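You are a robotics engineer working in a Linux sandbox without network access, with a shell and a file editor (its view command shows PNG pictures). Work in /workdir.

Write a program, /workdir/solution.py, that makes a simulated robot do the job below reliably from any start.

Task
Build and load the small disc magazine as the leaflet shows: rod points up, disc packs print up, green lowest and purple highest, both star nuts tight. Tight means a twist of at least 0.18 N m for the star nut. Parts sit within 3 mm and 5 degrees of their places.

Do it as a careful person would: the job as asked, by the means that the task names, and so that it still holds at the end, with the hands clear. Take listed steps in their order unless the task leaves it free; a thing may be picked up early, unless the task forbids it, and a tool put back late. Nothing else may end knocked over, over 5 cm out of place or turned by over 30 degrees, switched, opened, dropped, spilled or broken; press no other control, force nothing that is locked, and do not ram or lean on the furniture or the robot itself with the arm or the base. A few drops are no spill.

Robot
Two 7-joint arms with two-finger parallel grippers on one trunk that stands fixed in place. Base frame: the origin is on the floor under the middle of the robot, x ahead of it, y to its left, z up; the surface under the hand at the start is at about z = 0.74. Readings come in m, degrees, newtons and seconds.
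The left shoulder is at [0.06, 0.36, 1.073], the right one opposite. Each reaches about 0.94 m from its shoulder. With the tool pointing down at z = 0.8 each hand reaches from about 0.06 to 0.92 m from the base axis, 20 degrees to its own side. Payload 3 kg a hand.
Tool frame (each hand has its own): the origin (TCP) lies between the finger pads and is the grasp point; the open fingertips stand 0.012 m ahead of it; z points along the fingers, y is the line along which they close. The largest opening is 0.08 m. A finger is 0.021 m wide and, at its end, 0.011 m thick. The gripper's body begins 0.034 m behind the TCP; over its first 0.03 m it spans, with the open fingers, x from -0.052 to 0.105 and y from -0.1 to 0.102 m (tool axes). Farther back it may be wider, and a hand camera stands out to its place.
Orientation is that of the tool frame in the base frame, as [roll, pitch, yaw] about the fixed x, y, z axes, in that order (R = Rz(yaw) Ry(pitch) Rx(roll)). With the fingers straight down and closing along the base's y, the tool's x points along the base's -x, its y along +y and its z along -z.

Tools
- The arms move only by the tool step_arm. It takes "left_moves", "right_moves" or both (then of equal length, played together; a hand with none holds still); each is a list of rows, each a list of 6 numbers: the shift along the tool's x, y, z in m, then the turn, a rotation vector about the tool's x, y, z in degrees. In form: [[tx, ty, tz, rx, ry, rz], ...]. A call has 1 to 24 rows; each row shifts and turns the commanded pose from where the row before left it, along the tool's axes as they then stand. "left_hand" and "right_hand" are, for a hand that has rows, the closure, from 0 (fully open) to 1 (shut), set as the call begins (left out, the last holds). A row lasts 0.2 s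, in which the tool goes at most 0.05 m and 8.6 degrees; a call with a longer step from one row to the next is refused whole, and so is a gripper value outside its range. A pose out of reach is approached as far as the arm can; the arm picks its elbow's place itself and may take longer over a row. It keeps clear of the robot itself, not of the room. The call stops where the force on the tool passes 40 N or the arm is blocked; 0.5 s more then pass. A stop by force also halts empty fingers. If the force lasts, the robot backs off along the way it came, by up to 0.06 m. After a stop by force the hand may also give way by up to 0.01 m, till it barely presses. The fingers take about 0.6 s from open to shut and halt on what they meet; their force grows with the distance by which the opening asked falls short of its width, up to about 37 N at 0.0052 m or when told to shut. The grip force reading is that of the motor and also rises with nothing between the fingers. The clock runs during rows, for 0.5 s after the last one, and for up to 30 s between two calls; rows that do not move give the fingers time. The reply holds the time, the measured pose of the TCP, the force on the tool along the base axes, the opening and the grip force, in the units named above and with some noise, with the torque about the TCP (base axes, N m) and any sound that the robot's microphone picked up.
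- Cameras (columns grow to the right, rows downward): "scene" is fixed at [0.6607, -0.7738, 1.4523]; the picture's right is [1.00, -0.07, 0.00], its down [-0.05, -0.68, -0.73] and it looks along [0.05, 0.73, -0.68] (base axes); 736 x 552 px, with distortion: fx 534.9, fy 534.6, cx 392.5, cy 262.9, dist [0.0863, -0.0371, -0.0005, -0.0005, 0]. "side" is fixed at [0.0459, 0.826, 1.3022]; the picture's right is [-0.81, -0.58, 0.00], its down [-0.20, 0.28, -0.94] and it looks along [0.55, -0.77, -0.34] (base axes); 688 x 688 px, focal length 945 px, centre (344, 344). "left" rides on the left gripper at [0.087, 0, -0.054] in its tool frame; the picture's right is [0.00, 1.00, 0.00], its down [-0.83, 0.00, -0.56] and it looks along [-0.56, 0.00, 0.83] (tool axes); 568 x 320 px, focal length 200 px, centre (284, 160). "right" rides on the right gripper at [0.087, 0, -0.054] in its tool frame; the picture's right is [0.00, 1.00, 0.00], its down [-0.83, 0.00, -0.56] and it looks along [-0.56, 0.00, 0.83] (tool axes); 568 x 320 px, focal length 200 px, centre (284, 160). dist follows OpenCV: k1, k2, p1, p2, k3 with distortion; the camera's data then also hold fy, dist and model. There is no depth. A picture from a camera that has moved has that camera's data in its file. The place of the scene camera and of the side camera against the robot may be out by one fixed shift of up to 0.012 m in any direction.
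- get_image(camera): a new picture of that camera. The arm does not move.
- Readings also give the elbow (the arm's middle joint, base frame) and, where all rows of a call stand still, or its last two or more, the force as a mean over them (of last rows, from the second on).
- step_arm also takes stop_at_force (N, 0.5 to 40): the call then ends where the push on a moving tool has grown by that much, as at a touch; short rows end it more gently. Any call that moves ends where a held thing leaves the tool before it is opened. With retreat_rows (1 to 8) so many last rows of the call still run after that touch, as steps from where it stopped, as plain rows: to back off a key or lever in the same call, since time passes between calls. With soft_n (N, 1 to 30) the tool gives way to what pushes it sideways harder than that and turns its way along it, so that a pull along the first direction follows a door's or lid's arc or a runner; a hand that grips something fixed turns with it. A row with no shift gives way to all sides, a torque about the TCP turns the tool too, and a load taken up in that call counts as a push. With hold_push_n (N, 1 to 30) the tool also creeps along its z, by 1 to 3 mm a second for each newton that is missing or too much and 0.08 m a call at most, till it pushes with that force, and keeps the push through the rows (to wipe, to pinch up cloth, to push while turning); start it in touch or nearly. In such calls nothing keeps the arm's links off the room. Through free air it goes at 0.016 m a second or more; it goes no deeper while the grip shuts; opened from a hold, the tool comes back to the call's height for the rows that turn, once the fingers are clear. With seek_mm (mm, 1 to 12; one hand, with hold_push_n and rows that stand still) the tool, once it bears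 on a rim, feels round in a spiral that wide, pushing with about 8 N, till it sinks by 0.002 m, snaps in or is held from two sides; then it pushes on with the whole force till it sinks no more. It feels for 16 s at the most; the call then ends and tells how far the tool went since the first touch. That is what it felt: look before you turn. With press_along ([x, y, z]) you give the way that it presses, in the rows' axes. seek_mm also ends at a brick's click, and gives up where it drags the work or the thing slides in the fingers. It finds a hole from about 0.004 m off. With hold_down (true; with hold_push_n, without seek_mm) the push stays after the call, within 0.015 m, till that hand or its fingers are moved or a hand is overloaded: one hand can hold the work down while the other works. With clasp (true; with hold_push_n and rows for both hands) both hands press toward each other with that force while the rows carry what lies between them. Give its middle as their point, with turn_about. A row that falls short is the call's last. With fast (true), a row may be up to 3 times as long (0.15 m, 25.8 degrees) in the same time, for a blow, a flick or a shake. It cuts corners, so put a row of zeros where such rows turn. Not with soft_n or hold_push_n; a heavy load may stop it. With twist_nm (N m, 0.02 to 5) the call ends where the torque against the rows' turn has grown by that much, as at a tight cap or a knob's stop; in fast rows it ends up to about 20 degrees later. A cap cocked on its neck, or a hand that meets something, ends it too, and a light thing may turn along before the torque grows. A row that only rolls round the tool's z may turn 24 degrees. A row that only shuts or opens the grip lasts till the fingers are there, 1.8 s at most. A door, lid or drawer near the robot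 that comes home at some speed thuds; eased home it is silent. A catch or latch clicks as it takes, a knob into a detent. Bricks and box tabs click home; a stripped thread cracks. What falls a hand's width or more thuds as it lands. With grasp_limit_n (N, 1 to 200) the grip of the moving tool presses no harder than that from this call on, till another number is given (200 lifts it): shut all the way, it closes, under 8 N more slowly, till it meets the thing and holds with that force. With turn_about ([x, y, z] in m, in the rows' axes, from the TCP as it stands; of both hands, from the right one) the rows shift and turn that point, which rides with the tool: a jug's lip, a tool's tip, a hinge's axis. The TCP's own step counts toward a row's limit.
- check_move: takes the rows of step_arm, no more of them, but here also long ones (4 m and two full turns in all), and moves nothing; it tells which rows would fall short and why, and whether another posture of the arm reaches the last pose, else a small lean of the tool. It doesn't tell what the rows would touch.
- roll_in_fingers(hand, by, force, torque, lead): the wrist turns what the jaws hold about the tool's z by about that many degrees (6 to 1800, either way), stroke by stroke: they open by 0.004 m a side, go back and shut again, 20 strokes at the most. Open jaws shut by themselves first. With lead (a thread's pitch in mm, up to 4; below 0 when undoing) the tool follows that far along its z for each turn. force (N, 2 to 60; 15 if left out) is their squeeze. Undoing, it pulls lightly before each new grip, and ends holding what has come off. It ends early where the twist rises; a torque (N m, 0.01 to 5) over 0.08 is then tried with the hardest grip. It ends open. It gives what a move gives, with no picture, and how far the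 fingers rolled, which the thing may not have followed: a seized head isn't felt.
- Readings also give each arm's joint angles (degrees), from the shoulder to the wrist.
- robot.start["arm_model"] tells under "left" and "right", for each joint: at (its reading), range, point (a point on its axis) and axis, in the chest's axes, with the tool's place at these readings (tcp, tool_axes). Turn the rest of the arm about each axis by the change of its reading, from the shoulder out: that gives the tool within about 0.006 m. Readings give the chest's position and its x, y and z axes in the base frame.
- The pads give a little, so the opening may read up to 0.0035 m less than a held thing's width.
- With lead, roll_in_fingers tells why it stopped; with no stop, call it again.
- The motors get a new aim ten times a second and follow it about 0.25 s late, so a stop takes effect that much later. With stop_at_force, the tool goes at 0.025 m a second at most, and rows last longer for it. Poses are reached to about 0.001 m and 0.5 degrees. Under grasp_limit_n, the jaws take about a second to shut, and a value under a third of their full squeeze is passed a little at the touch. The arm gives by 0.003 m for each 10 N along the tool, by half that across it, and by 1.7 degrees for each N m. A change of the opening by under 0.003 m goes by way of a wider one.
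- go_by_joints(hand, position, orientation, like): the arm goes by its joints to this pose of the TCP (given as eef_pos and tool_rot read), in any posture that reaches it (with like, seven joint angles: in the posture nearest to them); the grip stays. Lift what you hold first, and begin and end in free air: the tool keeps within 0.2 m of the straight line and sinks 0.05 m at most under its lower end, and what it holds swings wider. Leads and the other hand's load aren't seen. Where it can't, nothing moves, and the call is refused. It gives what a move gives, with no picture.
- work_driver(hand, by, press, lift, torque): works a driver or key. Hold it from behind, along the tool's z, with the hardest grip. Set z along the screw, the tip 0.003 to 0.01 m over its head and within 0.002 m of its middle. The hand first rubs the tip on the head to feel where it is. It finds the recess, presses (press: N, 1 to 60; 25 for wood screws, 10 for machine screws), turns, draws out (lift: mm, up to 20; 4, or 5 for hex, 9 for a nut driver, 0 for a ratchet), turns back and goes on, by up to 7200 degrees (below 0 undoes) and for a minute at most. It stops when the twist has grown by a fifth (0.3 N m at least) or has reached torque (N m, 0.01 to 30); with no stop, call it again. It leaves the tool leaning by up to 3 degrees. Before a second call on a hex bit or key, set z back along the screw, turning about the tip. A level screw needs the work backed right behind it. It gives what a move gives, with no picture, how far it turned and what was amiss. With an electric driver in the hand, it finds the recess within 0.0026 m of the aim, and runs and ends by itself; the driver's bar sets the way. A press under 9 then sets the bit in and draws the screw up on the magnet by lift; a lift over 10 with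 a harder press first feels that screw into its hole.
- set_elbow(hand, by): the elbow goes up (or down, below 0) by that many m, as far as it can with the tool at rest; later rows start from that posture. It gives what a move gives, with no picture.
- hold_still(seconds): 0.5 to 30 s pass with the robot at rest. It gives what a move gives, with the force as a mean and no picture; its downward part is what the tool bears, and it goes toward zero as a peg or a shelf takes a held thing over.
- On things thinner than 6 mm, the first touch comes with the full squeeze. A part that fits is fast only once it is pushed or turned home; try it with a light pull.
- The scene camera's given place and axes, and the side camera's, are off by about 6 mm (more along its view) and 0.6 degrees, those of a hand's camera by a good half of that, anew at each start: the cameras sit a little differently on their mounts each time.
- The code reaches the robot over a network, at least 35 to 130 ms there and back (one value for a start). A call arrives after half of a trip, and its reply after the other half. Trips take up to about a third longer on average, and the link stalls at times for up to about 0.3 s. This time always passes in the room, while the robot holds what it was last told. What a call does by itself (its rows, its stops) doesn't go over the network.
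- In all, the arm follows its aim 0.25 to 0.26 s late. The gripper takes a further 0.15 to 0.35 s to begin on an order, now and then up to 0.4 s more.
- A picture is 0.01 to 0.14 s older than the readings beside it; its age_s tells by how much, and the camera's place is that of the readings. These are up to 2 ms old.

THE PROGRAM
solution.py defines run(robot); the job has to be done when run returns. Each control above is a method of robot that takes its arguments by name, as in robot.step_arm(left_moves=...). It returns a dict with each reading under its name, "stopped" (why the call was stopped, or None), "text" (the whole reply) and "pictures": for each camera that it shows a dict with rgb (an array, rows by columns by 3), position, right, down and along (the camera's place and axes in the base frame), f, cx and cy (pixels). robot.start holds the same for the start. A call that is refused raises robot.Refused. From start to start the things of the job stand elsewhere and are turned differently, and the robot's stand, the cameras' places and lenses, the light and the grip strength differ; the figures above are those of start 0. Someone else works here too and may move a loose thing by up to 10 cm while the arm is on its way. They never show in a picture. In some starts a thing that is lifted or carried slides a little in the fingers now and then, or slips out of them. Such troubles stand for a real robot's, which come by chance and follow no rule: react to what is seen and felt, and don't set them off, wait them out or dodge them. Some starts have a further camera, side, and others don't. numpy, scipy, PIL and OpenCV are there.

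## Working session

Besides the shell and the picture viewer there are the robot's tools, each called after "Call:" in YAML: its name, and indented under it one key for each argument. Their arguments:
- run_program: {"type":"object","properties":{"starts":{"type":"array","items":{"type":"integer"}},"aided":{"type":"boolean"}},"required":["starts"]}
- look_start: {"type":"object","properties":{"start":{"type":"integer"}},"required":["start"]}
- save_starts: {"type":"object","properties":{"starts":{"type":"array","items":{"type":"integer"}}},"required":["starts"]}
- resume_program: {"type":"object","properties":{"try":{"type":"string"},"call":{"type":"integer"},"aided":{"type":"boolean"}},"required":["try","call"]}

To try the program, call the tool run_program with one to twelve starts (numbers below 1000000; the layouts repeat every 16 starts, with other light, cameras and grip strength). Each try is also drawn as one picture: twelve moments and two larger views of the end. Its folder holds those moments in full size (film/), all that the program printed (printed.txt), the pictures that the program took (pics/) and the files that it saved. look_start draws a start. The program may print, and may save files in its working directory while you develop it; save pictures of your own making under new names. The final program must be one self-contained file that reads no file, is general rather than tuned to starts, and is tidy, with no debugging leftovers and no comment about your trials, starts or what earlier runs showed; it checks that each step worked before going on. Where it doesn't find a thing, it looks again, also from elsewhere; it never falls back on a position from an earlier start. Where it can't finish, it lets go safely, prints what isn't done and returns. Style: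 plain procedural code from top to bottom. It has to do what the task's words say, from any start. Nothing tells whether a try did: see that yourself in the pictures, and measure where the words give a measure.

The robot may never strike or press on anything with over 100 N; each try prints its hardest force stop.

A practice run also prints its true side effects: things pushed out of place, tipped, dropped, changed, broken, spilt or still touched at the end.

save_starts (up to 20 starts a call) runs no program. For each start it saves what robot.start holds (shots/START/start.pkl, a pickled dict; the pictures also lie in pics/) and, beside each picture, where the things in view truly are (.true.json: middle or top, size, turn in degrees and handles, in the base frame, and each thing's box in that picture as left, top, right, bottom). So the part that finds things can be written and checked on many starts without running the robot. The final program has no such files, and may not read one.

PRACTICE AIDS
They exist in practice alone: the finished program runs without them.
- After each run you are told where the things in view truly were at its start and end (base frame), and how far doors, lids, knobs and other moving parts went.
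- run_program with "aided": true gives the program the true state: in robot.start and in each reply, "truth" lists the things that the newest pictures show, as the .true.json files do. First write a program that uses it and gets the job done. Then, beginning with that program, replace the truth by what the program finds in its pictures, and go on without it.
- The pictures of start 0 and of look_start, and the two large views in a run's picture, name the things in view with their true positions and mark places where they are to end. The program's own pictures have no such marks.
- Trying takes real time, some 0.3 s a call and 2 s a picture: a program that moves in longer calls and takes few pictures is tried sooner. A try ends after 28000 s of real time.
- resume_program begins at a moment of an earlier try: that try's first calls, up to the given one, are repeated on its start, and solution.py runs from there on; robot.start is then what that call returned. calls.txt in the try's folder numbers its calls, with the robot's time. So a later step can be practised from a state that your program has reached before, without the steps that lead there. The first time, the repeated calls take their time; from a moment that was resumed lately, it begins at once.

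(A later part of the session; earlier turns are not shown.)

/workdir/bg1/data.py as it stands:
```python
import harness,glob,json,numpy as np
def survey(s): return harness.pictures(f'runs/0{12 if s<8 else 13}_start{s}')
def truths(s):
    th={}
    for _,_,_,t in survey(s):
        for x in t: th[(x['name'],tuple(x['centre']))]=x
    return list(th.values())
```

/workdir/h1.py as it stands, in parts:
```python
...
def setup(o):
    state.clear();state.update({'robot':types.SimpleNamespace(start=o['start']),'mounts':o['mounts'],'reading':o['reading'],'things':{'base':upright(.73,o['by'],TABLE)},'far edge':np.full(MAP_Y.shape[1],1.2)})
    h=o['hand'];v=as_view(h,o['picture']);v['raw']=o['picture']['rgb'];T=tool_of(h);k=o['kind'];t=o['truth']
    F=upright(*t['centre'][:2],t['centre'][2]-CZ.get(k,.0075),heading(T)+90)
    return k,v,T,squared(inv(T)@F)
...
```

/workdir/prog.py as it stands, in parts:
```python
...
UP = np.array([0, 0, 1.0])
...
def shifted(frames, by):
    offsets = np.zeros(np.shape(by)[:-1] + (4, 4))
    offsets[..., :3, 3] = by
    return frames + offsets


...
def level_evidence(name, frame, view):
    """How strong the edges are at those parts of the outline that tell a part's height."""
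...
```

```bash
cd /workdir && cat p5.py
```

```text
# ---------------------------------------------------------------- choosing how to hold and place a part

# Width across the fingers and height of the fingertips over the foot of an upright part that is to be fitted.
FITTING_GRIP = {"cylinder": (0.008, 0.0385), "plate": (0.05, 0.005), "rod": (0.01, 0.078), "ring": (0.058, 0.0025),
                "nut": (0.03, 0.0075), **{colour: (0.05, 0.006) for colour in PACKS}}

# For any other grip: the width, and the points along and up the part that the pads may be aimed at.
HOLDS = {"cylinder": (0.026, [(0, 0.018), (0, 0.027), (0, 0.009)]), "plate": (0.05, [(0, 0.0067)]), "nut": (0.03, [(0, 0.012)]),
         "rod": (0.01, [(0, up) for up in (0.05, 0.035, 0.07, 0.089, 0.018)]),
         "ring": (0.058, [(along, 0.0045) for along in (0, 0.02, -0.02, 0.04, -0.04)]),
         **{colour: (0.05, [(0, 0.0075)]) for colour in PACKS}}

# Heights of a part's foot over the table: when it is seated, the most from which it may be left to sink into its seat,
# the most at which it has passed every rim, and the height at which it first meets one.
SEATING = {"cylinder": (0.008, 0.012, 0.022, 0.0275), "plate": (0.045, 0.048, 0.054, 0.057), "rod": (0.008, 0.011, 0.02, 0.0275),
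           "green": (0.059, 0.064, 0.069, 0.114), "red": (0.074, 0.076, 0.084, 0.114), "purple": (0.089, 0.09, 0.099, 0.114),
           "ring": (0.105, 0.105, 0.111, 0.122), "nut": (0.115, 0.121, 0.132, 0.122)}
TALL = ("cylinder", "rod")
MOST_LEAN = 52
BACKS = (0, 0.003, 0.0055, 0.007, 0.009, 0.011, 0.014)
HANDOVER = (0.64, 0, 1.0)


def seats(kind, hand="left"):
    """The frames, as that arm sees them, of the seats on the base at which a part of that kind is still missing."""
    places = {"rod": ROD_HOLES, "nut": POSTS}.get(kind, [(0, 0)])
    return {place: state["bases"][hand] @ upright(*place, SEATING[kind][0])
            for place in places if (kind, place) not in state["fitted"].values()}


def turns_of(kind, frame, step=5):
    """All the frames in which a part lies the same way."""
    return frame @ turn("z", np.arange(0, 360, step if is_round(kind) else 180))


def seat_goals(kind):
    return turns_of(kind, at_height(next(iter(seats(kind).values())), TABLE + SEATING[kind][1]))


def grip_frame(along, up, pitch):
    """A tool frame in a part's frame; the fingers close along the part's x."""
    return upright(0, along, up, 90) @ turn("y", pitch) @ DOWN


def fitting_grips(kind, rolls=(0,)):
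    """Ways to hold an upright part from above, plainest first, as (awkwardness, lean, tool frame in the part's, width)."""
    width, tips = FITTING_GRIP[kind]
    ways = []
    for pitch, roll in itertools.product([0] if kind == "nut" else range(-45, 46, 5), rolls):
        height = tips + 0.012 * np.cos(np.radians(pitch)) + 0.0105 * np.sin(np.radians(abs(pitch))) + 0.0002 * abs(roll)
        ways.append((abs(roll) / 20, abs(pitch), grip_frame(0, height, pitch) @ turn("x", roll), width))
    return sorted(ways, key=lambda way: way[0] + way[1] / 40)


def any_grips(kind, frame):
    """Ways to hold a part as it lies, plainest first, in the same form. The pads must reach well onto its sides."""
    width, aims = HOLDS[kind]
    tilt = np.degrees(np.arccos(np.clip(frame[2, 2], -1, 1)))
    points, ways = skin(kind), []
    pitches = [pitch for pitch in range(-175, 181, 5) if abs(abs(pitch) - tilt) < MOST_LEAN and (pitch % 10 == 0 or pitch % 45 == 0)]
    for pitch, (along, up), shift, roll in itertools.product(pitches, aims, (0, -0.006, 0.006), (0, -4, 4, -8, 8) if tilt < 1 else (0,)):
        sides = [(side * width / 2, along, z) for side in (-1, 1) for z in np.linspace(*SHAPES[kind][0][5:7], 40)]
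        grips = grip_frame(along, up, pitch) @ turn("x", roll) @ shifted(np.eye(4), [(shift, 0, -0.001 - back) for back in BACKS])
        x, _, z = np.moveaxis(carried(inv(grips), sides), -1, 0)
        bites = -outside(x, z, 0.0105, 0.012, 0).reshape(-1, 2, 40).min(2).max(1)
        for grip, bite, nearest in zip(grips, bites, carried(inv(grips), points)[..., 2].min(1)):
            if bite > 0.0025 and nearest > -0.03:
                awkward = 200 * max(0.008 - bite, 0) + 30 * abs(shift) + 12 * norm(np.subtract((along, up), aims[0])) + abs(roll) / 10
                ways.append((awkward, abs(abs(pitch) - tilt), grip, width))
    return sorted(ways, key=lambda way: way[0] + way[1] / 40)


def easiest(hand, tools, opening, prisms, least_room):
    """Of these tool frames, the one with most room, reach and wrist travel to spare, as (ease, frame); or None."""
    poses, spare = as_poses(hand, tools), spare_reach(hand, tools)
    wound = np.abs(HANDS[hand] * (poses[:, 5] - bearing(hand, poses)) + 45)
    lean = norm(poses[:, 3:5], axis=1)
    tips = carried(tools, np.vstack(finger_corners(opening)))[..., 2].min(1)
    usable = np.flatnonzero((spare > 0) & (wound < 145) & (lean < MOST_LEAN) & (tips > TABLE + 0.0007))
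    if not len(usable):
        return None
    few = arm_balls(hand, tools[usable], opening, np.r_[0:2 * len(FINGER):9, -len(BODY):0:23, -9:0])
    most_room = np.zeros(len(tools))
    most_room[usable] = gaps_of(few.reshape(-1, 4), prisms).reshape(len(few), -1).min(1)
    comfort = np.minimum(spare, 0.025) / 0.04 - 0.4 * (wound / 145) ** 3 - lean / 80 - np.abs(tools[:, 2, 1])
    for failed in state["failed"]:
        comfort -= norm(tools[:, :3, :3] - failed[:3, :3], axis=(1, 2)) + 20 * norm((tools - failed)[:, :3, 3], axis=1) < 0.7
    most_ease, best = comfort + np.minimum(most_room / 0.008, 1), None
    for index in sorted(np.flatnonzero(most_room > least_room), key=lambda index: -most_ease[index]):
        if best and best[0] >= most_ease[index]:
            break
        free = room(hand, tools[index], opening, prisms)
        ease = comfort[index] + min(free / 0.008, 1)
        if free > least_room and (best is None or ease > best[0]):
            best = ease, tools[index]
    return best


def easiest_take(name, hand, grip, width, prisms):
    tools = turns_of(kind_of(name), state["things"][name]) @ grip
    tools = tools[np.abs(tools[:, 2, 1]) < 0.42]
    return len(tools) and easiest(hand, tools, width + 2 * GAP, prisms, 0.002)


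def squared(frame):
    """A part's frame in the tool's once the pads have centred it and turned it square."""
    axis = unit(frame[:3, 2] * (1, 0, 1))
    across = np.array([0, np.copysign(1, frame[1, 0]), 0])
    return np.vstack([np.c_[across, np.cross(axis, across), axis, frame[:3, 3] * (1, 0, 1)], (0, 0, 0, 1)])


def plan_move(name, goals, grips):
    """The easiest way for one hand to take a part from where it is to one of the goal frames, or None."""
    prisms, best = obstacles([name]), None
    for awkward, lean, grip, width in grips:
        if best and best["ease"] > 3.25 - awkward - lean / 40:
            break
        puts = goals @ inv(squared(inv(grip)))
        for hand in HANDS if puts[:, 2, 2].min() < -np.cos(np.radians(MOST_LEAN)) else ():
            take = easiest_take(name, hand, grip, width, prisms)
            put = take and easiest(hand, puts, width + 2 * GAP, prisms, 0.001)
            if put and (best is None or take[0] + put[0] - awkward > best["ease"]):
                best = {"ease": take[0] + put[0] - awkward, "name": name, "hand": hand, "opening": width + 2 * GAP,
                        "take": take[1], "put": put[1]}
    return best


def meeting(hand, grip, width, next_grip, next_width):
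    """Tool frames at which a hand can pass a part to the other one, their fingers closing crosswise; or None."""
    side, lean = HANDS[hand], np.degrees(np.arccos(np.clip(-grip[2, 2], -1, 1))) / 2
    for twist in (-90 * side, 90 * side):
        giver = upright(*HANDOVER) @ turn("x", -side * lean) @ turn("z", twist) @ DOWN
        for taker in giver @ inv(grip) @ turn("z", np.array([-90, 90])) @ next_grip:
            if side * taker[1, 2] > 0.3 and taker[2, 2] < 0.3 and taker[0, 0] < -0.7:
                ours, theirs = arm_balls(hand, giver, width + 2 * GAP), arm_balls(OTHER[hand], taker, next_width + 2 * GAP)
                if np.min(norm(ours[:, None, :3] - theirs[:, :3], axis=-1) - ours[:, 3:] - theirs[:, 3]) > 0.004:
                    return giver, taker
    return None


def plan_handover(name, goals):
    """A way for one hand to take a part that has toppled, and for the other to take it over and set it upright; or None."""
    kind, prisms, frame = kind_of(name), obstacles([name]), state["things"][name]
    ends = {hand: [(grip, width, put[1]) for _, _, grip, width in fitting_grips(kind)[:9]
                   for put in [easiest(hand, goals @ grip, width + 2 * GAP, prisms, 0.001)] if put][:3] for hand in HANDS}
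    for _, _, grip, width in any_grips(kind, frame) if is_round(kind) else ():
        for hand in HANDS:
            take = ends[OTHER[hand]] and easiest_take(name, hand, grip, width, prisms)
            for next_grip, next_width, put in ends[OTHER[hand]] if take else ():
                tools = meeting(hand, grip, width, next_grip, next_width)
                if tools:
                    return {"ease": take[0], "name": name, "hand": hand, "opening": width + 2 * GAP, "take": take[1], "put": put,
                            "handover": (*tools, next_grip, next_width)}
    return None


def plan_fit(name):
    """A plan that brings a part to its seat, or None. Of parts that have toppled, only a rod is fitted as it is taken."""
    kind, frame = kind_of(name), state["things"][name]
    if is_upright(frame):
        return plan_move(name, seat_goals(kind), fitting_grips(kind))
    if kind != "rod":
        return None
    if frame[2, 2] > 0.8:
        return plan_move(name, seat_goals(kind), any_grips(kind, frame))
    return plan_handover(name, seat_goals(kind)) or plan_move(name, seat_goals(kind), any_grips(kind, frame))


def plan_with(changes, planner, name):
    """The plan that there would be with some things in other places, or gone."""
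    things = state["things"]
    state["things"] = {key: frame for key, frame in {**things, **changes}.items() if frame is not None}
    plan = planner(name)
    state["things"] = things
    return plan


def handiness(spots, prisms):
    """How good places on the table are to take a part from: roomy, within reach, off the edge and not behind tall things."""
    spots = spots * (1, 1, 0) + TABLE * UP
    scores = []
    for hand in HANDS:
        inward = (shoulder(hand) - spots) * (1, 1, 0)
        too_far = np.maximum(norm(inward, axis=1, keepdims=True) - 0.74, 0)
        headroom = distances(spots + 0.6 * too_far * unit(inward), prisms[prisms[:, -1] > 0.8]).min(0)
        scores.append(np.minimum(headroom, 0.15) / 2 - too_far[:, 0])
    return (np.max(scores, axis=0) + np.minimum(distances(spots, prisms).min(0), 0.08)
            - np.abs(spots[:, 1]) / 10 - 2 * np.maximum(0.61 - spots[:, 0], 0))


def staging_spots(name):
    """Free places on the table, handiest first."""
    prisms = obstacles([name])
    size = norm(skin(kind_of(name)) - middle_of(kind_of(name))[:3, 3], axis=1).max()
    x, y, bare = np.stack([MAP_X, MAP_Y, state["bare"]])[:, ::5, ::5].reshape(3, -1)
    spots = np.c_[x, y, np.full_like(x, TABLE)][bare > min(size, 0.04) + 0.02]
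    spots = spots[distances(spots, prisms).min(0) > size + 0.02]
    spots, chosen = spots[np.argsort(-handiness(spots, prisms))], []
    while len(spots) and len(chosen) < 8:
        chosen.append(spots[0])
        spots = spots[norm(spots - spots[0], axis=1) > 0.07]
    return chosen


def lying_goals(name, frame):
    """Frames in which a part rests on the free places of the table with the same side up as in that frame."""
    kind = kind_of(name)
    level = at_rest(kind, frame)
    level = shifted(level, -(level @ middle_of(kind))[:3, 3] * (1, 1, 0))
    return np.array([upright(*spot[:2], 0, yaw) @ level for spot in staging_spots(name) for yaw in range(0, 360, 20)]).reshape(-1, 4, 4)


def plan_shift(name):
    """A plan that sets a part upright on a place of the table from which it can be fitted, or None."""
    kind, frame, goals = kind_of(name), state["things"][name], []
    for spot in staging_spots(name) if kind != "rod" or is_upright(frame) else ():
        for yaw in [0] if is_round(kind) else range(0, 180, 30):
            plan = plan_with({name: upright(*spot, yaw)}, plan_fit, name)
            if plan and plan["ease"] > 1.2:
                goals += list(turns_of(kind, upright(*spot, yaw), 20))
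    if not goals:
        return None
    goals = np.array(goals)
    if frame[2, 2] < 0.9:
        return plan_move(name, goals, any_grips(kind, frame)) or plan_handover(name, goals)
    from_above = fitting_grips(kind, range(-18, 19, 6) if kind in TALL else (0,))
    return plan_move(name, goals, sorted(from_above + any_grips(kind, frame), key=lambda way: way[0] + way[1] / 40))


def plan_lift_out(name):
    """A plan that lays a toppled part down again where there is more room, or None."""
    frame = state["things"][name]
    goals = lying_goals(name, frame)
    if is_upright(frame) or not len(goals):
        return None
    spun = np.concatenate([turns_of(kind_of(name), goal, 180) for goal in goals])
    return plan_move(name, spun, any_grips(kind_of(name), frame))


def plan_clearing(name):
    """A plan that shifts a loose part that is in the way of taking or moving this one, or None."""
    loose = [other for other in state["things"] if other not in (name, "base", "block", *state["fitted"])]
    plans = (plan_with(dict.fromkeys(loose), planner, name) for planner in (plan_fit, plan_shift, plan_lift_out, plan_drag))
    plan = next(filter(None, plans), None)
    if plan is None:
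        return None
    stroke = np.linspace(0, plan.get("pull", 0 * UP), 8)
    balls = np.vstack(arm_balls(plan["hand"], shifted(plan["take"], stroke), plan["opening"]))
    if "pull" in plan:
        balls = np.vstack([balls, as_balls(np.vstack(carried(shifted(state["things"][name], stroke), skin(kind_of(name)))), 0.03)])
    rooms = {other: gaps_of(balls, obstacles(set(state["things"]) - {other})).min() for other in loose}
    plans = (plan_shift(other) for other in sorted(rooms, key=rooms.get) if rooms[other] < 0.004)
    return next(filter(None, plans), None)


def fingertip_places(aim, opening, finger):
    """Tool frames that set the tip of one finger, or of both when they are shut, on a point, and no other on the table."""
    leans = [(x, y, 0) for x in range(-49, 50, 7) for y in range(-49, 50, 7)]
    tools = (rotated(leans)[:, None] @ turn("z", np.arange(0, 360, 15)) @ DOWN).reshape(-1, 4, 4)
    corners = carried(tools, finger_corners(opening)[finger] if opening else np.vstack(finger_corners(0)))
    low = np.exp((corners[..., 2:].min(1, keepdims=True) - corners[..., 2:]) / 0.002)
    tools = shifted(tools, aim - np.c_[np.sum(low * corners, 1)[:, :2] / low.sum(1), corners[..., 2].min(1)])
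    return tools[carried(tools, np.vstack(finger_corners(opening)))[..., 2].min(1) > TABLE + 0.0025]


def contacts(kind, frame, pull):
    """Where a fingertip can be set to move a part that way, as (point, free run): on its top, or behind it if it would roll."""
    middle, radius = (frame @ middle_of(kind))[:3, 3], SHAPES[kind][0][2]
    across = np.cross(frame[:3, 2], UP)
    if kind in TALL and norm(across) > 0.5 and abs(unit(pull) @ unit(across)) > 0.3:
        behind = -np.sign(pull @ across) * unit(across) * (radius + 0.016) - 0.4 * radius * UP
        alongs = (0, -0.025, 0.025) if kind == "rod" else (0,)
        return [(middle + along * frame[:3, 2] + behind, 0.01) for along in alongs if abs(unit(pull) @ unit(across)) > 0.8]
    top = carried(frame, skin(kind))[:, 2].max()
    aims = carried(frame, [(0, -0.037, 0), (0, 0.037, 0)]) if kind == "ring" else [middle]
    return [(np.r_[aim[:2], top if is_upright(frame) else min(top, middle[2] + radius)], 0) for aim in aims]


def plan_drag(name):
    """A plan that moves a part over the table with a fingertip, to a handier place; or None. An open hand reaches farther."""
    kind, frame, prisms = kind_of(name), state["things"][name], obstacles([name])
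    points, middle = carried(frame, skin(kind)), (frame @ middle_of(kind))[:3, 3]

    @functools.cache
    def starts(aim, run):
        found = [(start[0] - 3 * opening, start[1], hand, opening)
                 for hand, (opening, finger) in itertools.product(HANDS, ((0, 0), (OPEN, 0), (OPEN, 1)))
                 for start in [easiest(hand, fingertip_places(aim, opening, finger), opening, obstacles() if run else prisms, 0.002)] if start]
        return sorted(found, key=lambda start: -start[0])

    pulls = carried(turn("z", np.arange(0, 360, 15)), [(length, 0, 0) for length in (0.03, 0.06, 0.09, 0.13)]).reshape(-1, 3)
    gains = handiness(middle + pulls, prisms) - handiness(middle[None], prisms) - norm(pulls, axis=1) / 10
    least = min(distances(points, prisms).min() - 0.0005, 0.003)
    for pull in pulls[np.argsort(-gains)[:np.sum(gains > 0.005)]]:
        clear = distances(np.vstack(points + np.linspace(0, pull, 10)[:, None]), prisms).min() > least
        for aim, run in contacts(kind, frame, pull) if clear else ():
            stroke = pull + run * unit(pull)
            for _, start, hand, opening in starts(tuple(aim), run):
                if all(room(hand, tool, opening, prisms) > 0.002 and spare_reach(hand, tool) > 0 for tool in shifted(start, np.linspace(0, stroke, 10))):
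                    return {"name": name, "hand": hand, "opening": opening, "take": start, "pull": stroke, "on top": not run}
    return None


def plan_remedy(names):
    """A plan that brings one of these parts nearer to being fitted, or None. Dragging would topple a tall part."""
    tall = any(kind_of(name) in TALL and is_upright(state["things"][name]) for name in names)
    planners = (plan_shift, plan_clearing, plan_drag) if tall else (plan_shift, plan_lift_out, plan_drag, plan_clearing)
    return next(filter(None, (planner(name) for planner in planners for name in names)), None)
```

```bash
cd /workdir && cat p6.py; cat dev.py dev_solution.py; cat rp.py
```

```text
# ---------------------------------------------------------------- taking a part and putting it down

def grasp(hand, name, frame, width):
    """Shuts the fingers on a part that is at that frame, and checks by their opening that they hold it."""
    held = squared(inv(tool_of(hand)) @ frame)
    set_jaws(hand, 0)
    print("DBG grip", name, hand, reading(hand, "width"), (held[:3, 3] * 1000).round(1), reading(hand, "contact_force"))
    if abs(reading(hand, "width") - width + 0.0012) > 0.0035:
        set_jaws(hand, width + 2 * GAP)
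        raise Mishap("The fingers did not get hold of the %s." % name)
    state["things"].pop(name, None)
    state["in block"].discard(name)
    state["held"] = {"hand": hand, "name": name, "frame": held, "width": reading(hand, "width"), "opening": width + 2 * GAP}


def take(plan):
    """Measures the part from above and again from close by, and grips it as planned."""
    name, hand, opening = plan["name"], plan["hand"], plan["opening"]
    print("DBG plan", name, hand, round(plan["ease"], 2), as_poses(hand, plan["take"]).round(3), as_poses(hand, plan["put"]).round(3), "handover" in plan, "t", state["reading"]["time"])
    planned = state["things"][name]
    grip = inv(planned) @ plan["take"]
    over = 0.035 * unit(UP - plan["take"][:3, 1] * plan["take"][2, 1])
    measure(name, look_from(hand, at_height(plan["take"], max(TRAVEL_HEIGHT, plan["take"][2, 3] + 0.05))))
    if norm((state["things"][name] - planned)[:2, 3]) > 0.004:
        raise Mishap("The %s lies a little off." % name)
    set_jaws(hand, opening)
    state["failed"].append(plan["take"])
    approach(hand, shifted(state["things"][name] @ grip, over), opening, obstacles([name]), 0)
    measure(name, look(hand))
    tool = state["things"][name] @ grip
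    settle(hand, shifted(tool, over), tolerance=0.0008)
    if feel_to(hand, tool, 5) and norm((tool - tool_of(hand))[:3, 3]) > 0.003:
        raise Mishap("The fingers met something on their way to the %s." % name)
    settle(hand, tool, tolerance=0.0005)
    grasp(hand, name, state["things"][name], opening - 2 * GAP)
    state["failed"].pop()


def hand_over(giver, taker, grip, width):
    """Passes the held part to the other hand."""
    held = state["held"]
    hand, other = held["hand"], OTHER[held["hand"]]
    park(other)
    carry(giver)
    settle(hand, giver, tolerance=0.001)
    part = tool_of(hand) @ held["frame"]
    tool = min(part @ turn("z", np.array([-90, 90])) @ grip, key=lambda tool: norm(tool - taker))
    move(other, tool @ upright(0, 0, -0.07), **{other + "_hand": 1 - (width + 2 * GAP) / OPEN})
    try:
        move(other, tool @ upright(0, 0, -0.04), 0.01)
        settle(other, tool @ upright(0, 0, -0.04), tolerance=0.0008)
        if feel_to(other, tool, 5):
            raise Mishap("The hands did not meet as planned.")
        settle(other, tool, tolerance=0.0005)
        grasp(other, held["name"], part, width)
        set_jaws(hand, held["opening"])
        other = hand
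    finally:
        move(other, tool_of(other) @ upright(0, 0, -0.07), 0.01)
    park(hand)


def fetch(plan):
    take(plan)
    if "handover" in plan:
        hand_over(*plan["handover"])
    carry(plan["put"])


def let_go(frame):
    held, state["held"] = state["held"], None
    note(held["name"], frame)
    set_jaws(held["hand"], held["opening"])
    rise(held["hand"])


def put_down():
    """Lowers the held part till the table bears it, and lets go."""
    held = state["held"]
    hand, kind = held["hand"], kind_of(held["name"])
    drop = carried(tool_of(hand) @ held["frame"], skin(kind))[:, 2].min() - TABLE
    feel_to(hand, shifted(tool_of(hand), -(drop + 0.01) * UP), 3, 0.003)
    let_go(at_rest(kind, tool_of(hand) @ held["frame"]))
    if not is_upright(state["things"][held["name"]]):
        state["missing"][held["name"]] = state["things"].pop(held["name"])


def put_aside():
    """Sets the held part down on a free place of the table, upright if the grip allows."""
    held = state["held"]
    for pitch in (0, 90, -90, 180):
        goals = lying_goals(held["name"], turn("x", pitch))
        put = len(goals) and easiest(held["hand"], goals @ inv(held["frame"]), held["opening"], obstacles(), 0.001)
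        if put:
            carry(put[1])
            return put_down()
    raise Stuck("There is no place to put the %s down." % held["name"])


def drag(plan):
    """Sets a fingertip on a part, or behind it, and moves it over the table."""
    name, hand, tool = plan["name"], plan["hand"], plan["take"]
    print("DBG drag", name, hand, as_poses(hand, tool).round(3), plan["pull"].round(3), plan["opening"], plan["on top"])
    measure(name, look_from(hand, at_height(tool, TRAVEL_HEIGHT)))
    set_jaws(hand, plan["opening"])
    state["failed"].append(tool)
    approach(hand, tool, plan["opening"], obstacles([name]), 0.03)
    settle(hand, shifted(tool, 0.03 * UP), tolerance=0.001)
    if feel_to(hand, shifted(tool, -0.012 * plan["on top"] * UP), 2.5, 0.003) != plan["on top"]:
        give_up_place(name)
    goal = shifted(tool_of(hand), plan["pull"])
    state["missing"][name] = shifted(state["things"].pop(name), plan["pull"])
    if plan["on top"]:
        move(hand, goal, 0.004, hold_push_n=3, press_along=(-goal[2, :3]).tolist())
    else:
        feel_to(hand, goal, 6, 0.003)


def shift(plan):
    if "pull" in plan:
        return drag(plan)
    fetch(plan)
    put_down()
    state["shifted"].add(plan["name"])


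# ---------------------------------------------------------------- fitting the parts

def insert(put, place):
    """Lowers the held part into its seat, feeling round for the way where it bears on a rim."""
    held = state["held"]
    hand, kind, frame = held["hand"], kind_of(held["name"]), held["frame"]
    seated, loose, guided, entry = SEATING[kind]
    seat = seats(kind, hand)[place]
    yaw = heading(put @ frame) - heading(seat)
    tool = seat @ turn("z", yaw if is_round(kind) else 180 * round(yaw / 180)) @ inv(frame)
    prisms, lowest = obstacles(), -0.004
    while room(hand, shifted(tool, lowest * UP), held["opening"], prisms) < 0.0005 and lowest < loose - seated + 0.001:
        lowest += 0.001
    move(hand, at_height(tool, tool_of(hand)[2, 3]), 0.02)
    across = tool[:3, 1]
    for count in range(16):
        aside = np.sqrt(count) * (np.cross(across, UP) * np.cos(2.4 * count) * (0.0005 + 0.00003 * count) + across * np.sin(2.4 * count) * 0.0004)
        for level in tool[2, 3] + np.array([entry - seated + 0.003, lowest]):
            settle(hand, at_height(shifted(tool, aside), tool_of(hand)[2, 3]), frame[:3, 3])
            if tool_of(hand)[2, 3] > level and feel_to(hand, at_height(tool_of(hand), level), 5, 0.003):
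                break
        print("DBG lower", held["name"], count, (((tool_of(hand) @ frame) - seat)[:3, 3] * 1000).round(1), "lowest", round(lowest * 1000, 1), reading(hand, "contact_force"))
        if (tool_of(hand) @ frame)[2, 3] < TABLE + guided:
            return
        move(hand, shifted(tool_of(hand), 0.004 * UP), 0.01)
    state["failed"].append(put)
    raise Mishap("The %s does not go in." % held["name"])


def screw_down(seat):
    """Rolls the held nut down its post till it is tight."""
    held, state["held"] = state["held"], None
    hand = held["hand"]
    state["missing"][held["name"]] = seat
    begin = tool_of(hand)[2, 3]
    for _ in range(5):
        text = call("roll_in_fingers", hand=hand, by=1800, force=15, torque=0.25, lead=1.0)["text"]
        sunk = begin - tool_of(hand)[2, 3]
        print("DBG roll", [line for line in text.split("\n") if not line.startswith(("left", "right", "chest"))], round(sunk * 1000, 1))
        if "rose to the torque" in text and sunk > 0.0035:
            note(held["name"], state["missing"].pop(held["name"]))
            return rise(hand)
    raise Mishap("The %s does not get tight." % held["name"])


def install(plan):
    """Fits a part as planned, and checks in a picture that it sits in its place."""
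    name, kind = plan["name"], kind_of(plan["name"])
    place = next(iter(seats(kind)))
    fetch(plan)
    hand = state["held"]["hand"]
    seat = seats(kind, hand)[place]
    insert(plan["put"], place)
    if kind == "nut":
        screw_down(seat)
    else:
        let_go(seat)
    support = matches(name, seat, look(hand), 2)[-1]
    print("DBG seated", name, round(support, 2))
    if support < 0.33:
        give_up_place(name)
    state["fitted"][name] = kind, place


def recover():
    """After a mishap: puts down what is held, lifts the hands and finds the parts that have gone astray."""
    if state["held"]:
        park(OTHER[state["held"]["hand"]])
        put_aside()
    for hand in HANDS:
        rise(hand)
    for name in list(state["missing"]):
        kind, frame = kind_of(name), search(name)
        del state["missing"][name]
        note(name, frame)
        if kind == "rod" and norm(frame - block_hole(name)) < 0.003:
            state["in block"].add(name)
        for place, seat in seats(kind).items() if kind not in ("block", "nut") else ():
            if is_upright(frame) and norm((frame - seat)[:3, 3]) < 0.003:
                state["fitted"][name] = kind, place


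def plan_ahead(last_chance):
    """A plan that shifts a part that the growing magazine would put out of reach, or None."""
    base = state["things"]["base"]
    built = {rod: base @ upright(*hole, SEATING["rod"][0]) for rod, hole in zip(BLOCK_HOLES, ROD_HOLES)}
    for name in (*PACKS, "ring", "nut 1", "nut 2"):
        if name not in state["fitted"] and name not in state["shifted"]:
            later = dict(built, ring=base @ upright(0, 0, SEATING["ring"][0])) if kind_of(name) == "nut" else built
            fitting = plan_with(later, plan_fit, name)
            if fitting is None or fitting["ease"] < 1.2:
                plan = plan_shift(name) or (fitting is None and (last_chance or kind_of(name) != "nut") and plan_drag(name))
                if plan:
                    return plan
    return None


def do_step(step):
    """Does the next thing that a step of the leaflet needs. True once the step is done."""
    recover()
    if len(state["fitted"]) > step:
        return True
    plan = step in (STEPS.index("rod"), STEPS.index("ring")) and plan_ahead(STEPS[step] == "ring")
    if plan:
        shift(plan)
        return False
    names = [name for name in state["things"] if kind_of(name) == STEPS[step] and name not in state["fitted"]]
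    names = [name for name in names if name not in state["in block"] and not stands_on_table(state["things"][name])] or names
    plans = list(filter(None, map(plan_fit, names)))
    if plans:
        install(max(plans, key=lambda plan: plan["ease"]))
        return True
    plan = plan_remedy(names)
    if plan is None:
        raise Stuck("There is no way to take the %s." % STEPS[step])
    shift(plan)
    return False


def persist(action, *arguments):
    """Repeats an action till it is done, beginning again after each mishap."""
    for _ in range(14):
        try:
            if action(*arguments):
                return
        except Mishap as mishap:
            print(mishap)
    raise Stuck("Too many tries went wrong.")


def clear_hands():
    if state["held"]:
        park(OTHER[state["held"]["hand"]])
        put_aside()
    for hand in HANDS:
        park(hand)
    return True


def run(robot):
    state.clear()
    state.update({"robot": robot, "reading": robot.start, "bases": {}, "fitted": {}, "missing": {}, "held": None,
                  "in block": set(BLOCK_HOLES), "shifted": set(), "failed": []})
    try:
        persist(find_everything)
        for step in range(len(STEPS)):
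            persist(do_step, step)
        print("The magazine is built and loaded.")
    except (Stuck, robot.Refused) as problem:
        print(problem, "Not fitted: %s." % ", ".join(STEPS[len(state["fitted"]):]))
    try:
        persist(clear_hands)
    except (Stuck, robot.Refused) as problem:
        print(problem, "The hands could not be cleared.")
"""development driver: logging, injected drops, experiments"""
import sys,os,json,pickle,time,traceback
os.environ['OMP_NUM_THREADS']='1'
import numpy as np
from harness import Log
np.set_printoptions(suppress=True,linewidth=200)
NAME={'cylinder':'lift cylinder','plate':'lift plate','green':'fine disc pack','red':'medium disc pack','purple':'coarse disc pack','ring':'ring plate','nut':'star nut','block':'rod block','rod':'guide rod'}
class Dropper(Log):
    def __init__(s,robot,P,seed,chance,wild,kinds):
        Log.__init__(s,robot);s.P=P;s.rng=np.random.default_rng(seed);s.chance=chance;s.wild=wild;s.kinds=kinds;s.seen=None;s.count=None;s.done=set();s.truth=None
    def get_image(s,**kw):
        r=Log.__getattr__(s,'get_image')(**kw)
        if r.get('truth'):s.truth=r['truth']
        return r
    def step_arm(s,**kw):
        P=s.P;raw=Log.__getattr__(s,'step_arm');held=P.state['held']
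        if held is not s.seen:
            s.seen=held;s.count=None
            if held and held['name'] not in s.done and P.kind_of(held['name']) in s.kinds:
                s.done.add(held['name'])
                if s.rng.random()<s.chance:s.count=int(s.rng.integers(2,34))
        key=held and held['hand']+'_moves'
        if held and s.count is not None and key in kw and held['hand']+'_hand' not in kw:
            rows=kw[key];h=held['hand']
            if 'stop_at_force' in kw:s.count=1
            if s.count>len(rows):s.count-=len(rows)
            else:
                raw(**dict(kw,**{key:rows[:s.count]}));s.count=None;wild=s.rng.random()<s.wild and 'stop_at_force' not in kw and P.kind_of(held['name'])!='rod'
                if wild:
                    up=P.tool_of(h)[2,:3];raw(**{key:[[*(up*.02).tolist(),0,0,0]]*int(s.rng.integers(3,5))})
                    a=float(s.rng.choice([-1,1])*s.rng.uniform(3,7));raw(**{key:[[0,0,0,0,a,0]]*7})
                raw(**{key:[[0.]*6],h+'_hand':max(0.,1-(held['width']+.008)/.08)});raw(**{key:[[0.]*6]*2})
                r=raw(**{key:[[0.]*6],h+'_hand':1.});P.print('DBG INJECT',held['name'],'wild' if wild else '',r[h+'_eef_pos'],r[h+'_width'])
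                return r
        return raw(**kw)
def truth_of(robot,name,near=None):
    T=[t for t in robot.truth or [] if t['name']==NAME[name.split()[0]]]
    if near is not None and T:T=[min(T,key=lambda t:np.linalg.norm(np.array(t['centre'])-near))]
    return [{k:t[k] for k in t if k in('centre','tilt','yaw','foot_top_z')} for t in T]
def main(robot):
    import importlib,cv2,prog as P
    importlib.reload(P);cv2.setNumThreads(1)
    start=int(os.getcwd().split('start')[-1]) if 'start' in os.getcwd() else 0
    modes=json.load(open('/workdir/modes.json'));mode=modes.get(str(start),modes['default'])
    robot=Dropper(robot,P,start,mode.get('chance',0),mode.get('wild',0),mode.get('kinds',list(NAME)));t0=time.time();f=open('dbg.txt','w')
    def p(*a):
        print('[%d]'%robot.n,*a,file=f,flush=True)
        if not str(a[0]).startswith('DBG'):print(str(a[0])[:150],*a[1:])
    P.print=p
    def snap(tag):
        pickle.dump({k:v for k,v in P.state.items() if k not in('robot','reading')},open('%s_%d.pkl'%(tag,robot.n),'wb'))
    search0,around0,step0=P.search,P.views_around,P.do_step
    def search(name):
        F=search0(name);m=(F@P.middle_of(P.kind_of(name)))[:3,3]
        p('DBG FOUND',name,m.round(4),'tilt',round(float(np.degrees(np.arccos(np.clip(F[2,2],-1,1)))),1),'truth',truth_of(robot,name,m));return F
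    def around(hand,place):
        v=around0(hand,place)
        if P.state['missing']:snap('views')
        return v
    def step(k):
        snap('step');return step0(k)
    P.search,P.views_around,P.do_step=search,around,step
    try:
        if 'exp' in mode:importlib.import_module(mode['exp']).go(P,robot,mode,p)
        else:P.run(robot)
    except Exception:
        p('ERROR',traceback.format_exc()[-900:])
    p('DBG real time',round(time.time()-t0),'cwd',os.getcwd())
import sys; sys.path.insert(0,'/workdir')
def run(robot):
    import dev
    dev.main(robot)
"""replay helpers: rebuild views and state from a run folder"""
import prog, pickle, types, glob, numpy as np, cv2, harness
from prog import *
np.set_printoptions(suppress=True,linewidth=200,precision=4)
_L={}
def log(run):
    if run not in _L:
        _L.clear(); _L[run]=harness.load('runs/'+run)
    return _L[run]
def reading_at(run,n):
    L=log(run)
    while 'left_eef_pos' not in L[n][2]: n-=1
    return L[n][2]
def view_at(run,n):
    L=log(run); c=L[n][1]['camera']; state['reading']=reading_at(run,n)
    return as_view(c,L[n][2]['pictures'][c])
def restore(run,n,tag='views'):
    L=log(run); state.clear(); state.update(pickle.load(open('runs/%s/%s_%d.pkl'%(run,tag,n),'rb')))
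    state.update(robot=types.SimpleNamespace(start=L[0][2]),reading=reading_at(run,n))
def views_before(run,n,k=6):
    L=log(run); idx=[i for i in range(n+1) if L[i][0]=='get_image'][-k:]
    return [view_at(run,i) for i in idx],idx
def truth(run,n):
    return log(run)[n][2].get('truth')
def draw(name,frames,views,out='v/a.png',half=70,scale=3,cols=3,centre=None):
    from sheet import sheet
    ims=[]
    for v in views:
        c=project(v,(frames[0]@middle_of(kind_of(name)))[:3,3] if centre is None else np.array(centre)); x0=int(np.clip(c[0]-half*1.3,0,568-2.6*half-1));y0=int(np.clip(c[1]-half,0,320-2*half))
        im=np.uint8(np.clip(v['raw'] if 'raw' in v else v['rgb'],0,255))[y0:y0+2*half,x0:x0+int(2.6*half)]; im=cv2.resize(im,None,fx=scale,fy=scale,interpolation=cv2.INTER_CUBIC)
        for F,col in zip(frames,[(255,0,0),(0,255,0),(0,0,255),(255,255,0),(255,0,255),(0,255,255)]):
            rows=seen_outline(name,F,v)
            for p in project(v,carried(F,rows[:,:3])): cv2.circle(im,(int((p[0]-x0+.5)*scale),int((p[1]-y0+.5)*scale)),1,col,-1)
        ims.append(im)
    sheet(ims,out,cols,1)
def case(tag):
    c=pickle.load(open('cases/%s.pkl'%tag,'rb')); state.clear(); state.update(c['state']); state['robot']=types.SimpleNamespace(start=c['start'])
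    V=[]
    for cam,rd,p in c['shots']:
        state['reading']=rd; v=as_view(cam,p); v['raw']=p['rgb']; V.append(v)
    return c['name'],c['truth'],V
def crops(views,centre,half=45,scale=3):
    ims=[]
    for v in views:
        c=project(v,np.array(centre)); im=cv2.getRectSubPix(np.uint8(v['raw']),(2*half,2*half),(float(round(c[0])),float(round(c[1]))))
        ims.append(cv2.resize(im,None,fx=scale,fy=scale,interpolation=cv2.INTER_CUBIC))
    return ims
```

```bash
cd /workdir && cat h3.py; cat mkheld.py; cat slides2.py; cat ed.py; cat bgrun.sh; ls runs | tail -30; df -h /workdir | tail -1
```

```text
from h1 import *
import prog
prog.print=lambda *a:None
for kind in sys.argv[1:]:
  for true_slide in (0,.005,.009,.015):
    res=[]
    for o in [o for o in H if o['kind']==kind and o['truth']['tilt']<2]:
        k,v,T,held=setup(o);prog.look=lambda h:v
        h0=inv(T)@shifted(T@held,true_slide*UP)
        state['held']=dict(hand=o['hand'],name=k,frame=h0);prog.check_slide()
        res.append(round(((T@state['held']['frame'])[2,3]-(T@held)[2,3])*1000))
    print(kind,true_slide,dict(zip(*[x.tolist() for x in np.unique(res,return_counts=True)])))
"""collect in-hand pictures from v1 logs"""
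from rp import *
import re,ast
KIND={'lift cylinder':'cylinder','lift plate':'plate','fine disc pack':'green','medium disc pack':'red','coarse disc pack':'purple','ring plate':'ring','star nut':'nut','guide rod':'rod'}
out=[]
for d in sorted(glob.glob('runs/017_*')+glob.glob('runs/018_*')):
    txt=open(d+'/dbg.txt').read()
    mounts={h:np.array([float(x) for x in re.findall(r'DBG base %s .*\[([^\]]*)\]\n'%h,txt)[0].split()])/1000 for h in HANDS}
    L=log(d[5:]);rd=None
    for i,(n,kw,r) in enumerate(L):
        if 'left_eef_pos' in r:rd=r
        if n=='get_image' and r.get('truth'):
            h=kw['camera']
            if h in HANDS and rd[h+'_width']>0.003 and rd[h+'_grasp_force']>10:
                T=np.array(rd[h+'_eef_pos']);t=min(r['truth'],key=lambda t:norm((np.array(t['centre'])-T)*(1,1,.3)))
                if t['name'] in KIND:out.append(dict(tag='%s_%d'%(d[5:],i),hand=h,mounts=mounts,reading={k:v for k,v in rd.items() if k not in('pictures','truth')},picture=r['pictures'][h],kind=KIND[t['name']],truth=t,start={k:v for k,v in L[0][2].items() if k!='pictures'},by=[-.03,.17,.07,-.03,.07,.07,-.03,-.13,-.03,-.13,.02,.02,-.03,-.03,.02,.07][int(d.split('start')[1])%16]))
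pickle.dump(out,open('v/held.pkl','wb'));print(len(out),{k:sum(o['kind']==k for o in out) for k in KIND.values()})
from sheet import sheet
ims=[]
for k in ('cylinder','plate','rod','green','ring','nut'):ims+=[o['picture']['rgb'][:,124:444] for o in out if o['kind']==k][3:30:9][:3]
sheet(ims,'v/a.png',6,1)
import sys,numpy as np
from harness import load
from scipy.spatial.transform import Rotation as R
np.set_printoptions(suppress=True,linewidth=200,precision=1)
def fr(rd,h): return np.array(rd[h+'_eef_pos']),R.from_euler('xyz',rd[h+'_tool_rot'],degrees=True).as_matrix()
for p in sys.argv[1:]:
    L=load(p); ref={}; out=[]
    for i,(n,kw,r) in enumerate(L):
        if n!='step_arm' or not r.get('truth'): continue
        for h in ('left','right'):
            T,M=fr(r,h)
            if kw.get(h+'_hand')==1.0 and r[h+'_width']>0.004:
                d,t=min([(np.linalg.norm(np.array(t['centre'])[:2]-T[:2]),t) for t in r['truth'] if 'block' not in t['name']],key=lambda x:x[0])
                ref[h]=[t['name'],(np.array(t['centre'])-T)@M*1000,i,r[h+'_width'],np.zeros(3),t['tilt']]
            elif h+'_hand' in kw: ref.pop(h,None)
            elif h in ref:
                nm,l0,i0,w,last,t0=ref[h]
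                if r[h+'_width']<w-0.003: out.append('%d %s LOST'%(i,nm[:9])); ref.pop(h); continue
                C=[t for t in r['truth'] if t['name']==nm]
                if not C: continue
                t=min(C,key=lambda t:np.linalg.norm((np.array(t['centre'])-T)@M*1000-l0))
                loc=(np.array(t['centre'])-T)@M*1000-l0
                if np.linalg.norm((loc-last)[[0,2]])>2.0: out.append('%d(+%d) %s %s t%s%s'%(i,i-i0,nm[:9],loc,t['tilt'],' F' if 'stop_at_force' in kw else '')); ref[h][4]=loc
    print(p[5:],' | '.join(out))
def sub(f,a,b):
    s=open(f).read(); assert s.count(a)==1,(f,a[:60],s.count(a)); open(f,'w').write(s.replace(a,b))
def swap(f,start,end,new):
    s=open(f).read(); a=s.index(start); b=s.index(end,a+1) if end else len(s); open(f,'w').write(s[:a]+new+s[b:])
#!/bin/sh
# bgrun.sh dir outfile script args...
d=$1; o=$2; shift; shift
mkdir -p $d; cp prog.py t1?.py t2?.py rp.py data.py harness.py $d/ 2>/dev/null; cd $d; for x in v runs shots cases; do ln -sfn ../$x $x; done
OMP_NUM_THREADS=1 nohup python "$@" > ../v/$o 2>&1 &
020_start51
020_start52
020_start53
020_start54
020_start55
020_start56
020_start57
020_start60
020_start62
021_start57
022_start64
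022_start65
022_start66
022_start67
022_start68
022_start69
022_start70
022_start71
022_start72
022_start73
022_start74
022_start75
023_start80
023_start82
023_start83
023_start85
023_start87
023_start88
023_start91
023_start93
/dev/vda        252G  5.9G   76G   8% /
```

```bash
cd /workdir && cat exp4.py; grep -h "DBG slide rod" runs/022*/dbg.txt runs/023*/dbg.txt | awk '{print $6, $7, $8}' | sort -n | awk '$1>2'
```

```text
"""lay a rod (or the cylinder) down, move it with a fingertip in several ways, then do the job"""
import numpy as np,dev
def go(P,robot,mode,p):
    from numpy.linalg import inv,norm
    S=P.state;S.clear();S.update({"robot": robot, "reading": robot.start, "bases": {}, "fitted": {}, "missing": {}, "held": None,"in block": set(P.BLOCK_HOLES), "shifted": set(), "failed": []})
    P.persist(P.find_everything);name=mode['name'];kind=P.kind_of(name)
    def topple():
        P.recover()
        spot=P.staging_spots(name)[0];F=P.upright(*spot,mode['yaw'])@P.turn('y',28 if kind=='rod' else 40);F=P.shifted(F,.004*P.UP if kind=='rod' else .01*P.UP)
        plan=P.plan_move(name,P.turns_of(kind,F,10),P.fitting_grips(kind));P.fetch(plan);h=plan['hand']
        P.feel_to(h,plan['put'],3,.003);P.let_go(F);S['missing'][name]=P.at_rest(kind,F@P.turn('y',40));del S['things'][name];return True
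    P.persist(topple)
    def trial(angle,along,opening,length,top=False):
        P.recover();F=S['things'][name];m=(F@P.middle_of(kind))[:3,3];prisms=P.obstacles([name]);pts=P.carried(F,P.skin(kind))
        across=P.unit(np.cross(F[:3,2],P.UP));best=None
        pulls=[P.carried(P.turn('z',a),[s*across*length])[0] for s in (1,-1) for a in (angle,-angle)]
        for pull in sorted(pulls,key=lambda q:-P.handiness((m+q)[None],prisms)[0]):
            if P.distances(np.vstack(pts+np.linspace(0,pull,10)[:,None]),prisms).min()<.01:continue
            C=P.contacts(kind,F,pull);aim,run=C[min(along,len(C)-1)]
            for h in P.HANDS:
              for finger in (0,1):
                tools=P.fingertip_places(aim,opening,finger)
                if mode.get('lean'):tools=tools[tools[:,2,2]>-np.cos(np.radians(mode['lean']))]
                st=P.easiest(h,tools,opening,P.obstacles() if run else prisms,.002)
                if st and all(P.room(h,t,opening,prisms)>.002 and P.spare_reach(h,t)>0 for t in P.shifted(st[1],np.linspace(0,pull+run*P.unit(pull),10))) and(best is None or st[0]>best[0]):best=st[0],h,st[1],pull,run
            if best:break
        if not best:p('no room for',angle,along,opening);return True
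        _,h,tool,pull,run=best
        P.drag({"name": name, "hand": h, "opening": opening, "take": tool, "pull": pull+run*P.unit(pull), "on top": not run})
        P.recover();G=S['things'][name];d=(G@P.middle_of(kind))[:3,3]-m
        p('TRIAL','ang',angle,'along',along,'open',opening,'lean',P.as_poses(h,tool)[3:].round(),'pull',(pull[:2]*1000).round(),'moved',(d[:2]*1000).round(),'axis',F[:2,2].round(2),'->',G[:2,2].round(2));return True
    for t in mode['trials']:P.persist(trial,*t)
    for step in range(mode.get('steps',6)):P.persist(P.do_step,step)
3 2.35 2.35
4 2.94 2.24
22 2.25 2.07
23 2.63 1.96
24 1.87 1.75
```

```bash
cd /workdir && cat h1.py; cat > x.py <<'E'
from h1 import *
import prog
rows=[]
for kind in ('rod','cylinder','nut','green','ring','plate'):
  for slide in (0,.008,.015):
    R=[]
    for o in [o for o in H if o['kind']==kind and o['truth']['tilt']<2][:60]:
        k,v,T,held=setup(o)
        frames=shifted(shifted(T@held,slide*UP),np.outer(np.arange(0.001,-0.025,-0.001),UP))
        e=np.array([level_evidence(k,f,v) for f in frames])
        R.append((e.argmax()-1,e.max(),e.max()/max(e[:3].max(),.01)))
    R=np.array(R);ok=np.abs(R[:,0]-slide*1000)<=2
    print(kind,slide,len(R),'right',ok.sum(),'max pct',np.percentile(R[ok,1],[0,10,50]).round(2),'ratio',np.percentile(R[ok,2],[0,10,50]).round(2),'wrong',R[~ok].round(2).tolist()[:8])
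E
timeout 550 python x.py
```

```text
from rp import *
import sys,time
H=pickle.load(open('v/held.pkl','rb'))
CZ={'rod':.053,'cylinder':.0245,'nut':.009,'plate':.007,'ring':.005}
def setup(o):
    state.clear();state.update({'robot':types.SimpleNamespace(start=o['start']),'mounts':o['mounts'],'reading':o['reading'],'things':{'base':upright(.73,o['by'],TABLE)},'far edge':np.full(MAP_Y.shape[1],1.2)})
    h=o['hand'];v=as_view(h,o['picture']);v['raw']=o['picture']['rgb'];T=tool_of(h);k=o['kind'];t=o['truth']
    F=upright(*t['centre'][:2],t['centre'][2]-CZ.get(k,.0075),heading(T)+90)
    return k,v,T,squared(inv(T)@F)
SLIDES=np.array([shifted(turn('y',p),(x,0,z)) for p in range(-30,31,3) for x in np.arange(-.012,.0121,.0015) for z in np.arange(-.006,.0241,.0015)])
def refit(name,tool,held,view):
    kind=kind_of(name);freedom=np.array([[*.005*tool[:3,0],0,0,0],[*.005*tool[:3,2],0,0,0],[0,0,0,*.1*tool[:3,1]]])
    frames=tool@SLIDES@held
    scores=likeness(kind,frames@middle_of(kind),[view],1.5)
    out=[]
    for f in [tool@held]+list(frames[np.argsort(-scores)[:8]]):
        f=fit_all(name,f,[view],freedom);out.append((support_of(name,f,[view]),f))
    return out
def err(T,F,held):
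    D=inv(T)@F@inv(held);return np.r_[D[0,3]*1000,D[2,3]*1000,np.degrees(np.arctan2(D[0,2],D[2,2]))].round(1)
if __name__=='__main__':
  rng=np.random.default_rng(0)
  for kind in sys.argv[1:]:
    print(kind)
    for o in [o for o in H if o['kind']==kind and o['truth']['tilt']<2][::3 if kind!='rod' else 6]:
        k,v,T,held=setup(o);t0=time.time()
        sl=shifted(turn('y',rng.uniform(-10,10)),(rng.uniform(-5,5)/1000,0,rng.uniform(3,15)/1000))
        r0=refit(k,T,held,v);r=refit(k,T,inv(sl)@held,v);b=max(r,key=lambda x:x[0]);b0=max(r0,key=lambda x:x[0])
        print('  ',o['tag'][4:],'true %.2f'%support_of(k,T@held,[v]),'near %.2f'%r0[0][0],err(T,r0[0][1],held),'best %.2f'%b0[0],err(T,b0[1],held),'| slid %.2f'%support_of(k,T@inv(sl)@held,[v]),'near %.2f'%r[0][0],'best %.2f'%b[0],err(T,b[1],held),'%.1fs'%(time.time()-t0))
rod 0 60 right 60 max pct [1.5  1.73 2.49] ratio [1. 1. 1.] wrong []
rod 0.008 60 right 60 max pct [1.5  1.73 2.49] ratio [1.09 1.47 2.06] wrong []
rod 0.015 60 right 56 max pct [1.63 1.91 2.54] ratio [1.22 1.68 2.14] wrong [[-1.0, 1.89, 1.0], [-1.0, 1.81, 1.0], [-1.0, 2.12, 1.0], [0.0, 1.89, 1.0]]
cylinder 0 30 right 25 max pct [2.66 2.72 3.31] ratio [1. 1. 1.] wrong [[16.0, 1.36, 1.38], [3.0, 2.92, 1.08], [5.0, 1.43, 1.29], [3.0, 3.21, 1.05], [3.0, 3.44, 1.1]]
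cylinder 0.008 30 right 25 max pct [2.66 2.72 3.31] ratio [1.83 1.96 2.45] wrong [[24.0, 1.36, 1.51], [11.0, 2.92, 2.38], [13.0, 1.43, 1.16], [11.0, 3.21, 3.15], [11.0, 3.44, 2.36]]
cylinder 0.015 30 right 25 max pct [2.66 2.72 3.31] ratio [1.53 1.79 2.1 ] wrong [[21.0, 1.18, 1.36], [18.0, 2.92, 2.2], [20.0, 1.43, 1.26], [18.0, 3.21, 2.27], [18.0, 3.44, 2.45]]
nut 0 32 right 32 max pct [2.68 2.77 3.12] ratio [1. 1. 1.] wrong []
nut 0.008 32 right 32 max pct [2.68 2.77 3.12] ratio [1.63 1.73 2.15] wrong []
nut 0.015 32 right 32 max pct [2.68 2.77 3.12] ratio [1.45 1.69 2.09] wrong []
green 0 22 right 22 max pct [3.25 3.44 3.78] ratio [1. 1. 1.] wrong []
green 0.008 22 right 22 max pct [3.25 3.44 3.78] ratio [2.35 2.49 3.13] wrong []
green 0.015 22 right 22 max pct [3.25 3.44 3.78] ratio [2.36 2.4  3.09] wrong []
ring 0 18 right 18 max pct [2.44 2.87 3.4 ] ratio [1. 1. 1.] wrong []
ring 0.008 18 right 18 max pct [2.44 2.87 3.4 ] ratio [1.81 1.89 2.49] wrong []
ring 0.015 18 right 18 max pct [2.44 2.87 3.4 ] ratio [1.32 2.11 3.71] wrong []
plate 0 28 right 28 max pct [2.16 2.55 2.97] ratio [1. 1. 1.] wrong []
plate 0.008 28 right 28 max pct [2.16 2.55 2.97] ratio [1.42 1.83 2.67] wrong []
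plate 0.015 28 right 28 max pct [2.16 2.55 2.97] ratio [1.41 1.7  2.07] wrong []
```

View /workdir/start0/pics/000_scene.png

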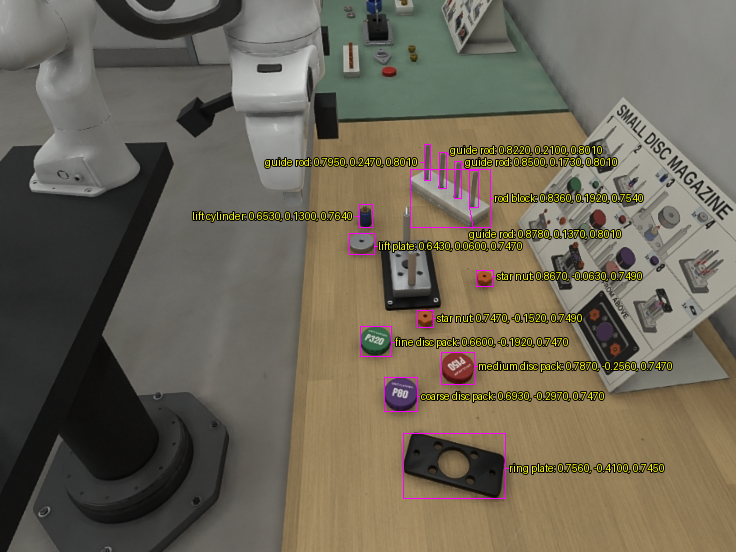

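```bash
cd /workdir && grep -h "DBG hints" runs/02*/dbg.txt | cut -c1-260; ls runs/023_start83 | head -40; cat sheet.py
```

```text
[152] DBG hints [(0.83, [0.82, -0.63]), (0.81, [1.01, 0.57]), (0.77, [1.03, 0.58]), (0.77, [0.97, -0.14]), (0.73, [0.97, -0.14]), (0.68, [1.02, 0.57]), (0.67, [0.98, -0.14]), (0.66, [0.98, -0.13])]
calls.txt
dbg.txt
film
film.png
log.pkl
pics
printed.txt
solution.py
views_117.pkl
views_143.pkl
views_164.pkl
views_176.pkl
views_188.pkl
views_200.pkl
views_212.pkl
views_224.pkl
views_236.pkl
views_68.pkl
views_96.pkl
import sys,pickle,numpy as np,cv2
def sheet(ims,out,cols=2,scale=1.6):
    ims=[cv2.resize(i,None,fx=scale,fy=scale,interpolation=cv2.INTER_CUBIC) for i in ims]
    h=max(i.shape[0] for i in ims);w=max(i.shape[1] for i in ims)
    rows=(len(ims)+cols-1)//cols
    W=np.zeros((rows*h,cols*w,3),np.uint8)
    for k,i in enumerate(ims):
        W[k//cols*h:k//cols*h+i.shape[0],k%cols*w:k%cols*w+i.shape[1]]=i
    cv2.imwrite(out,W[...,::-1])
```

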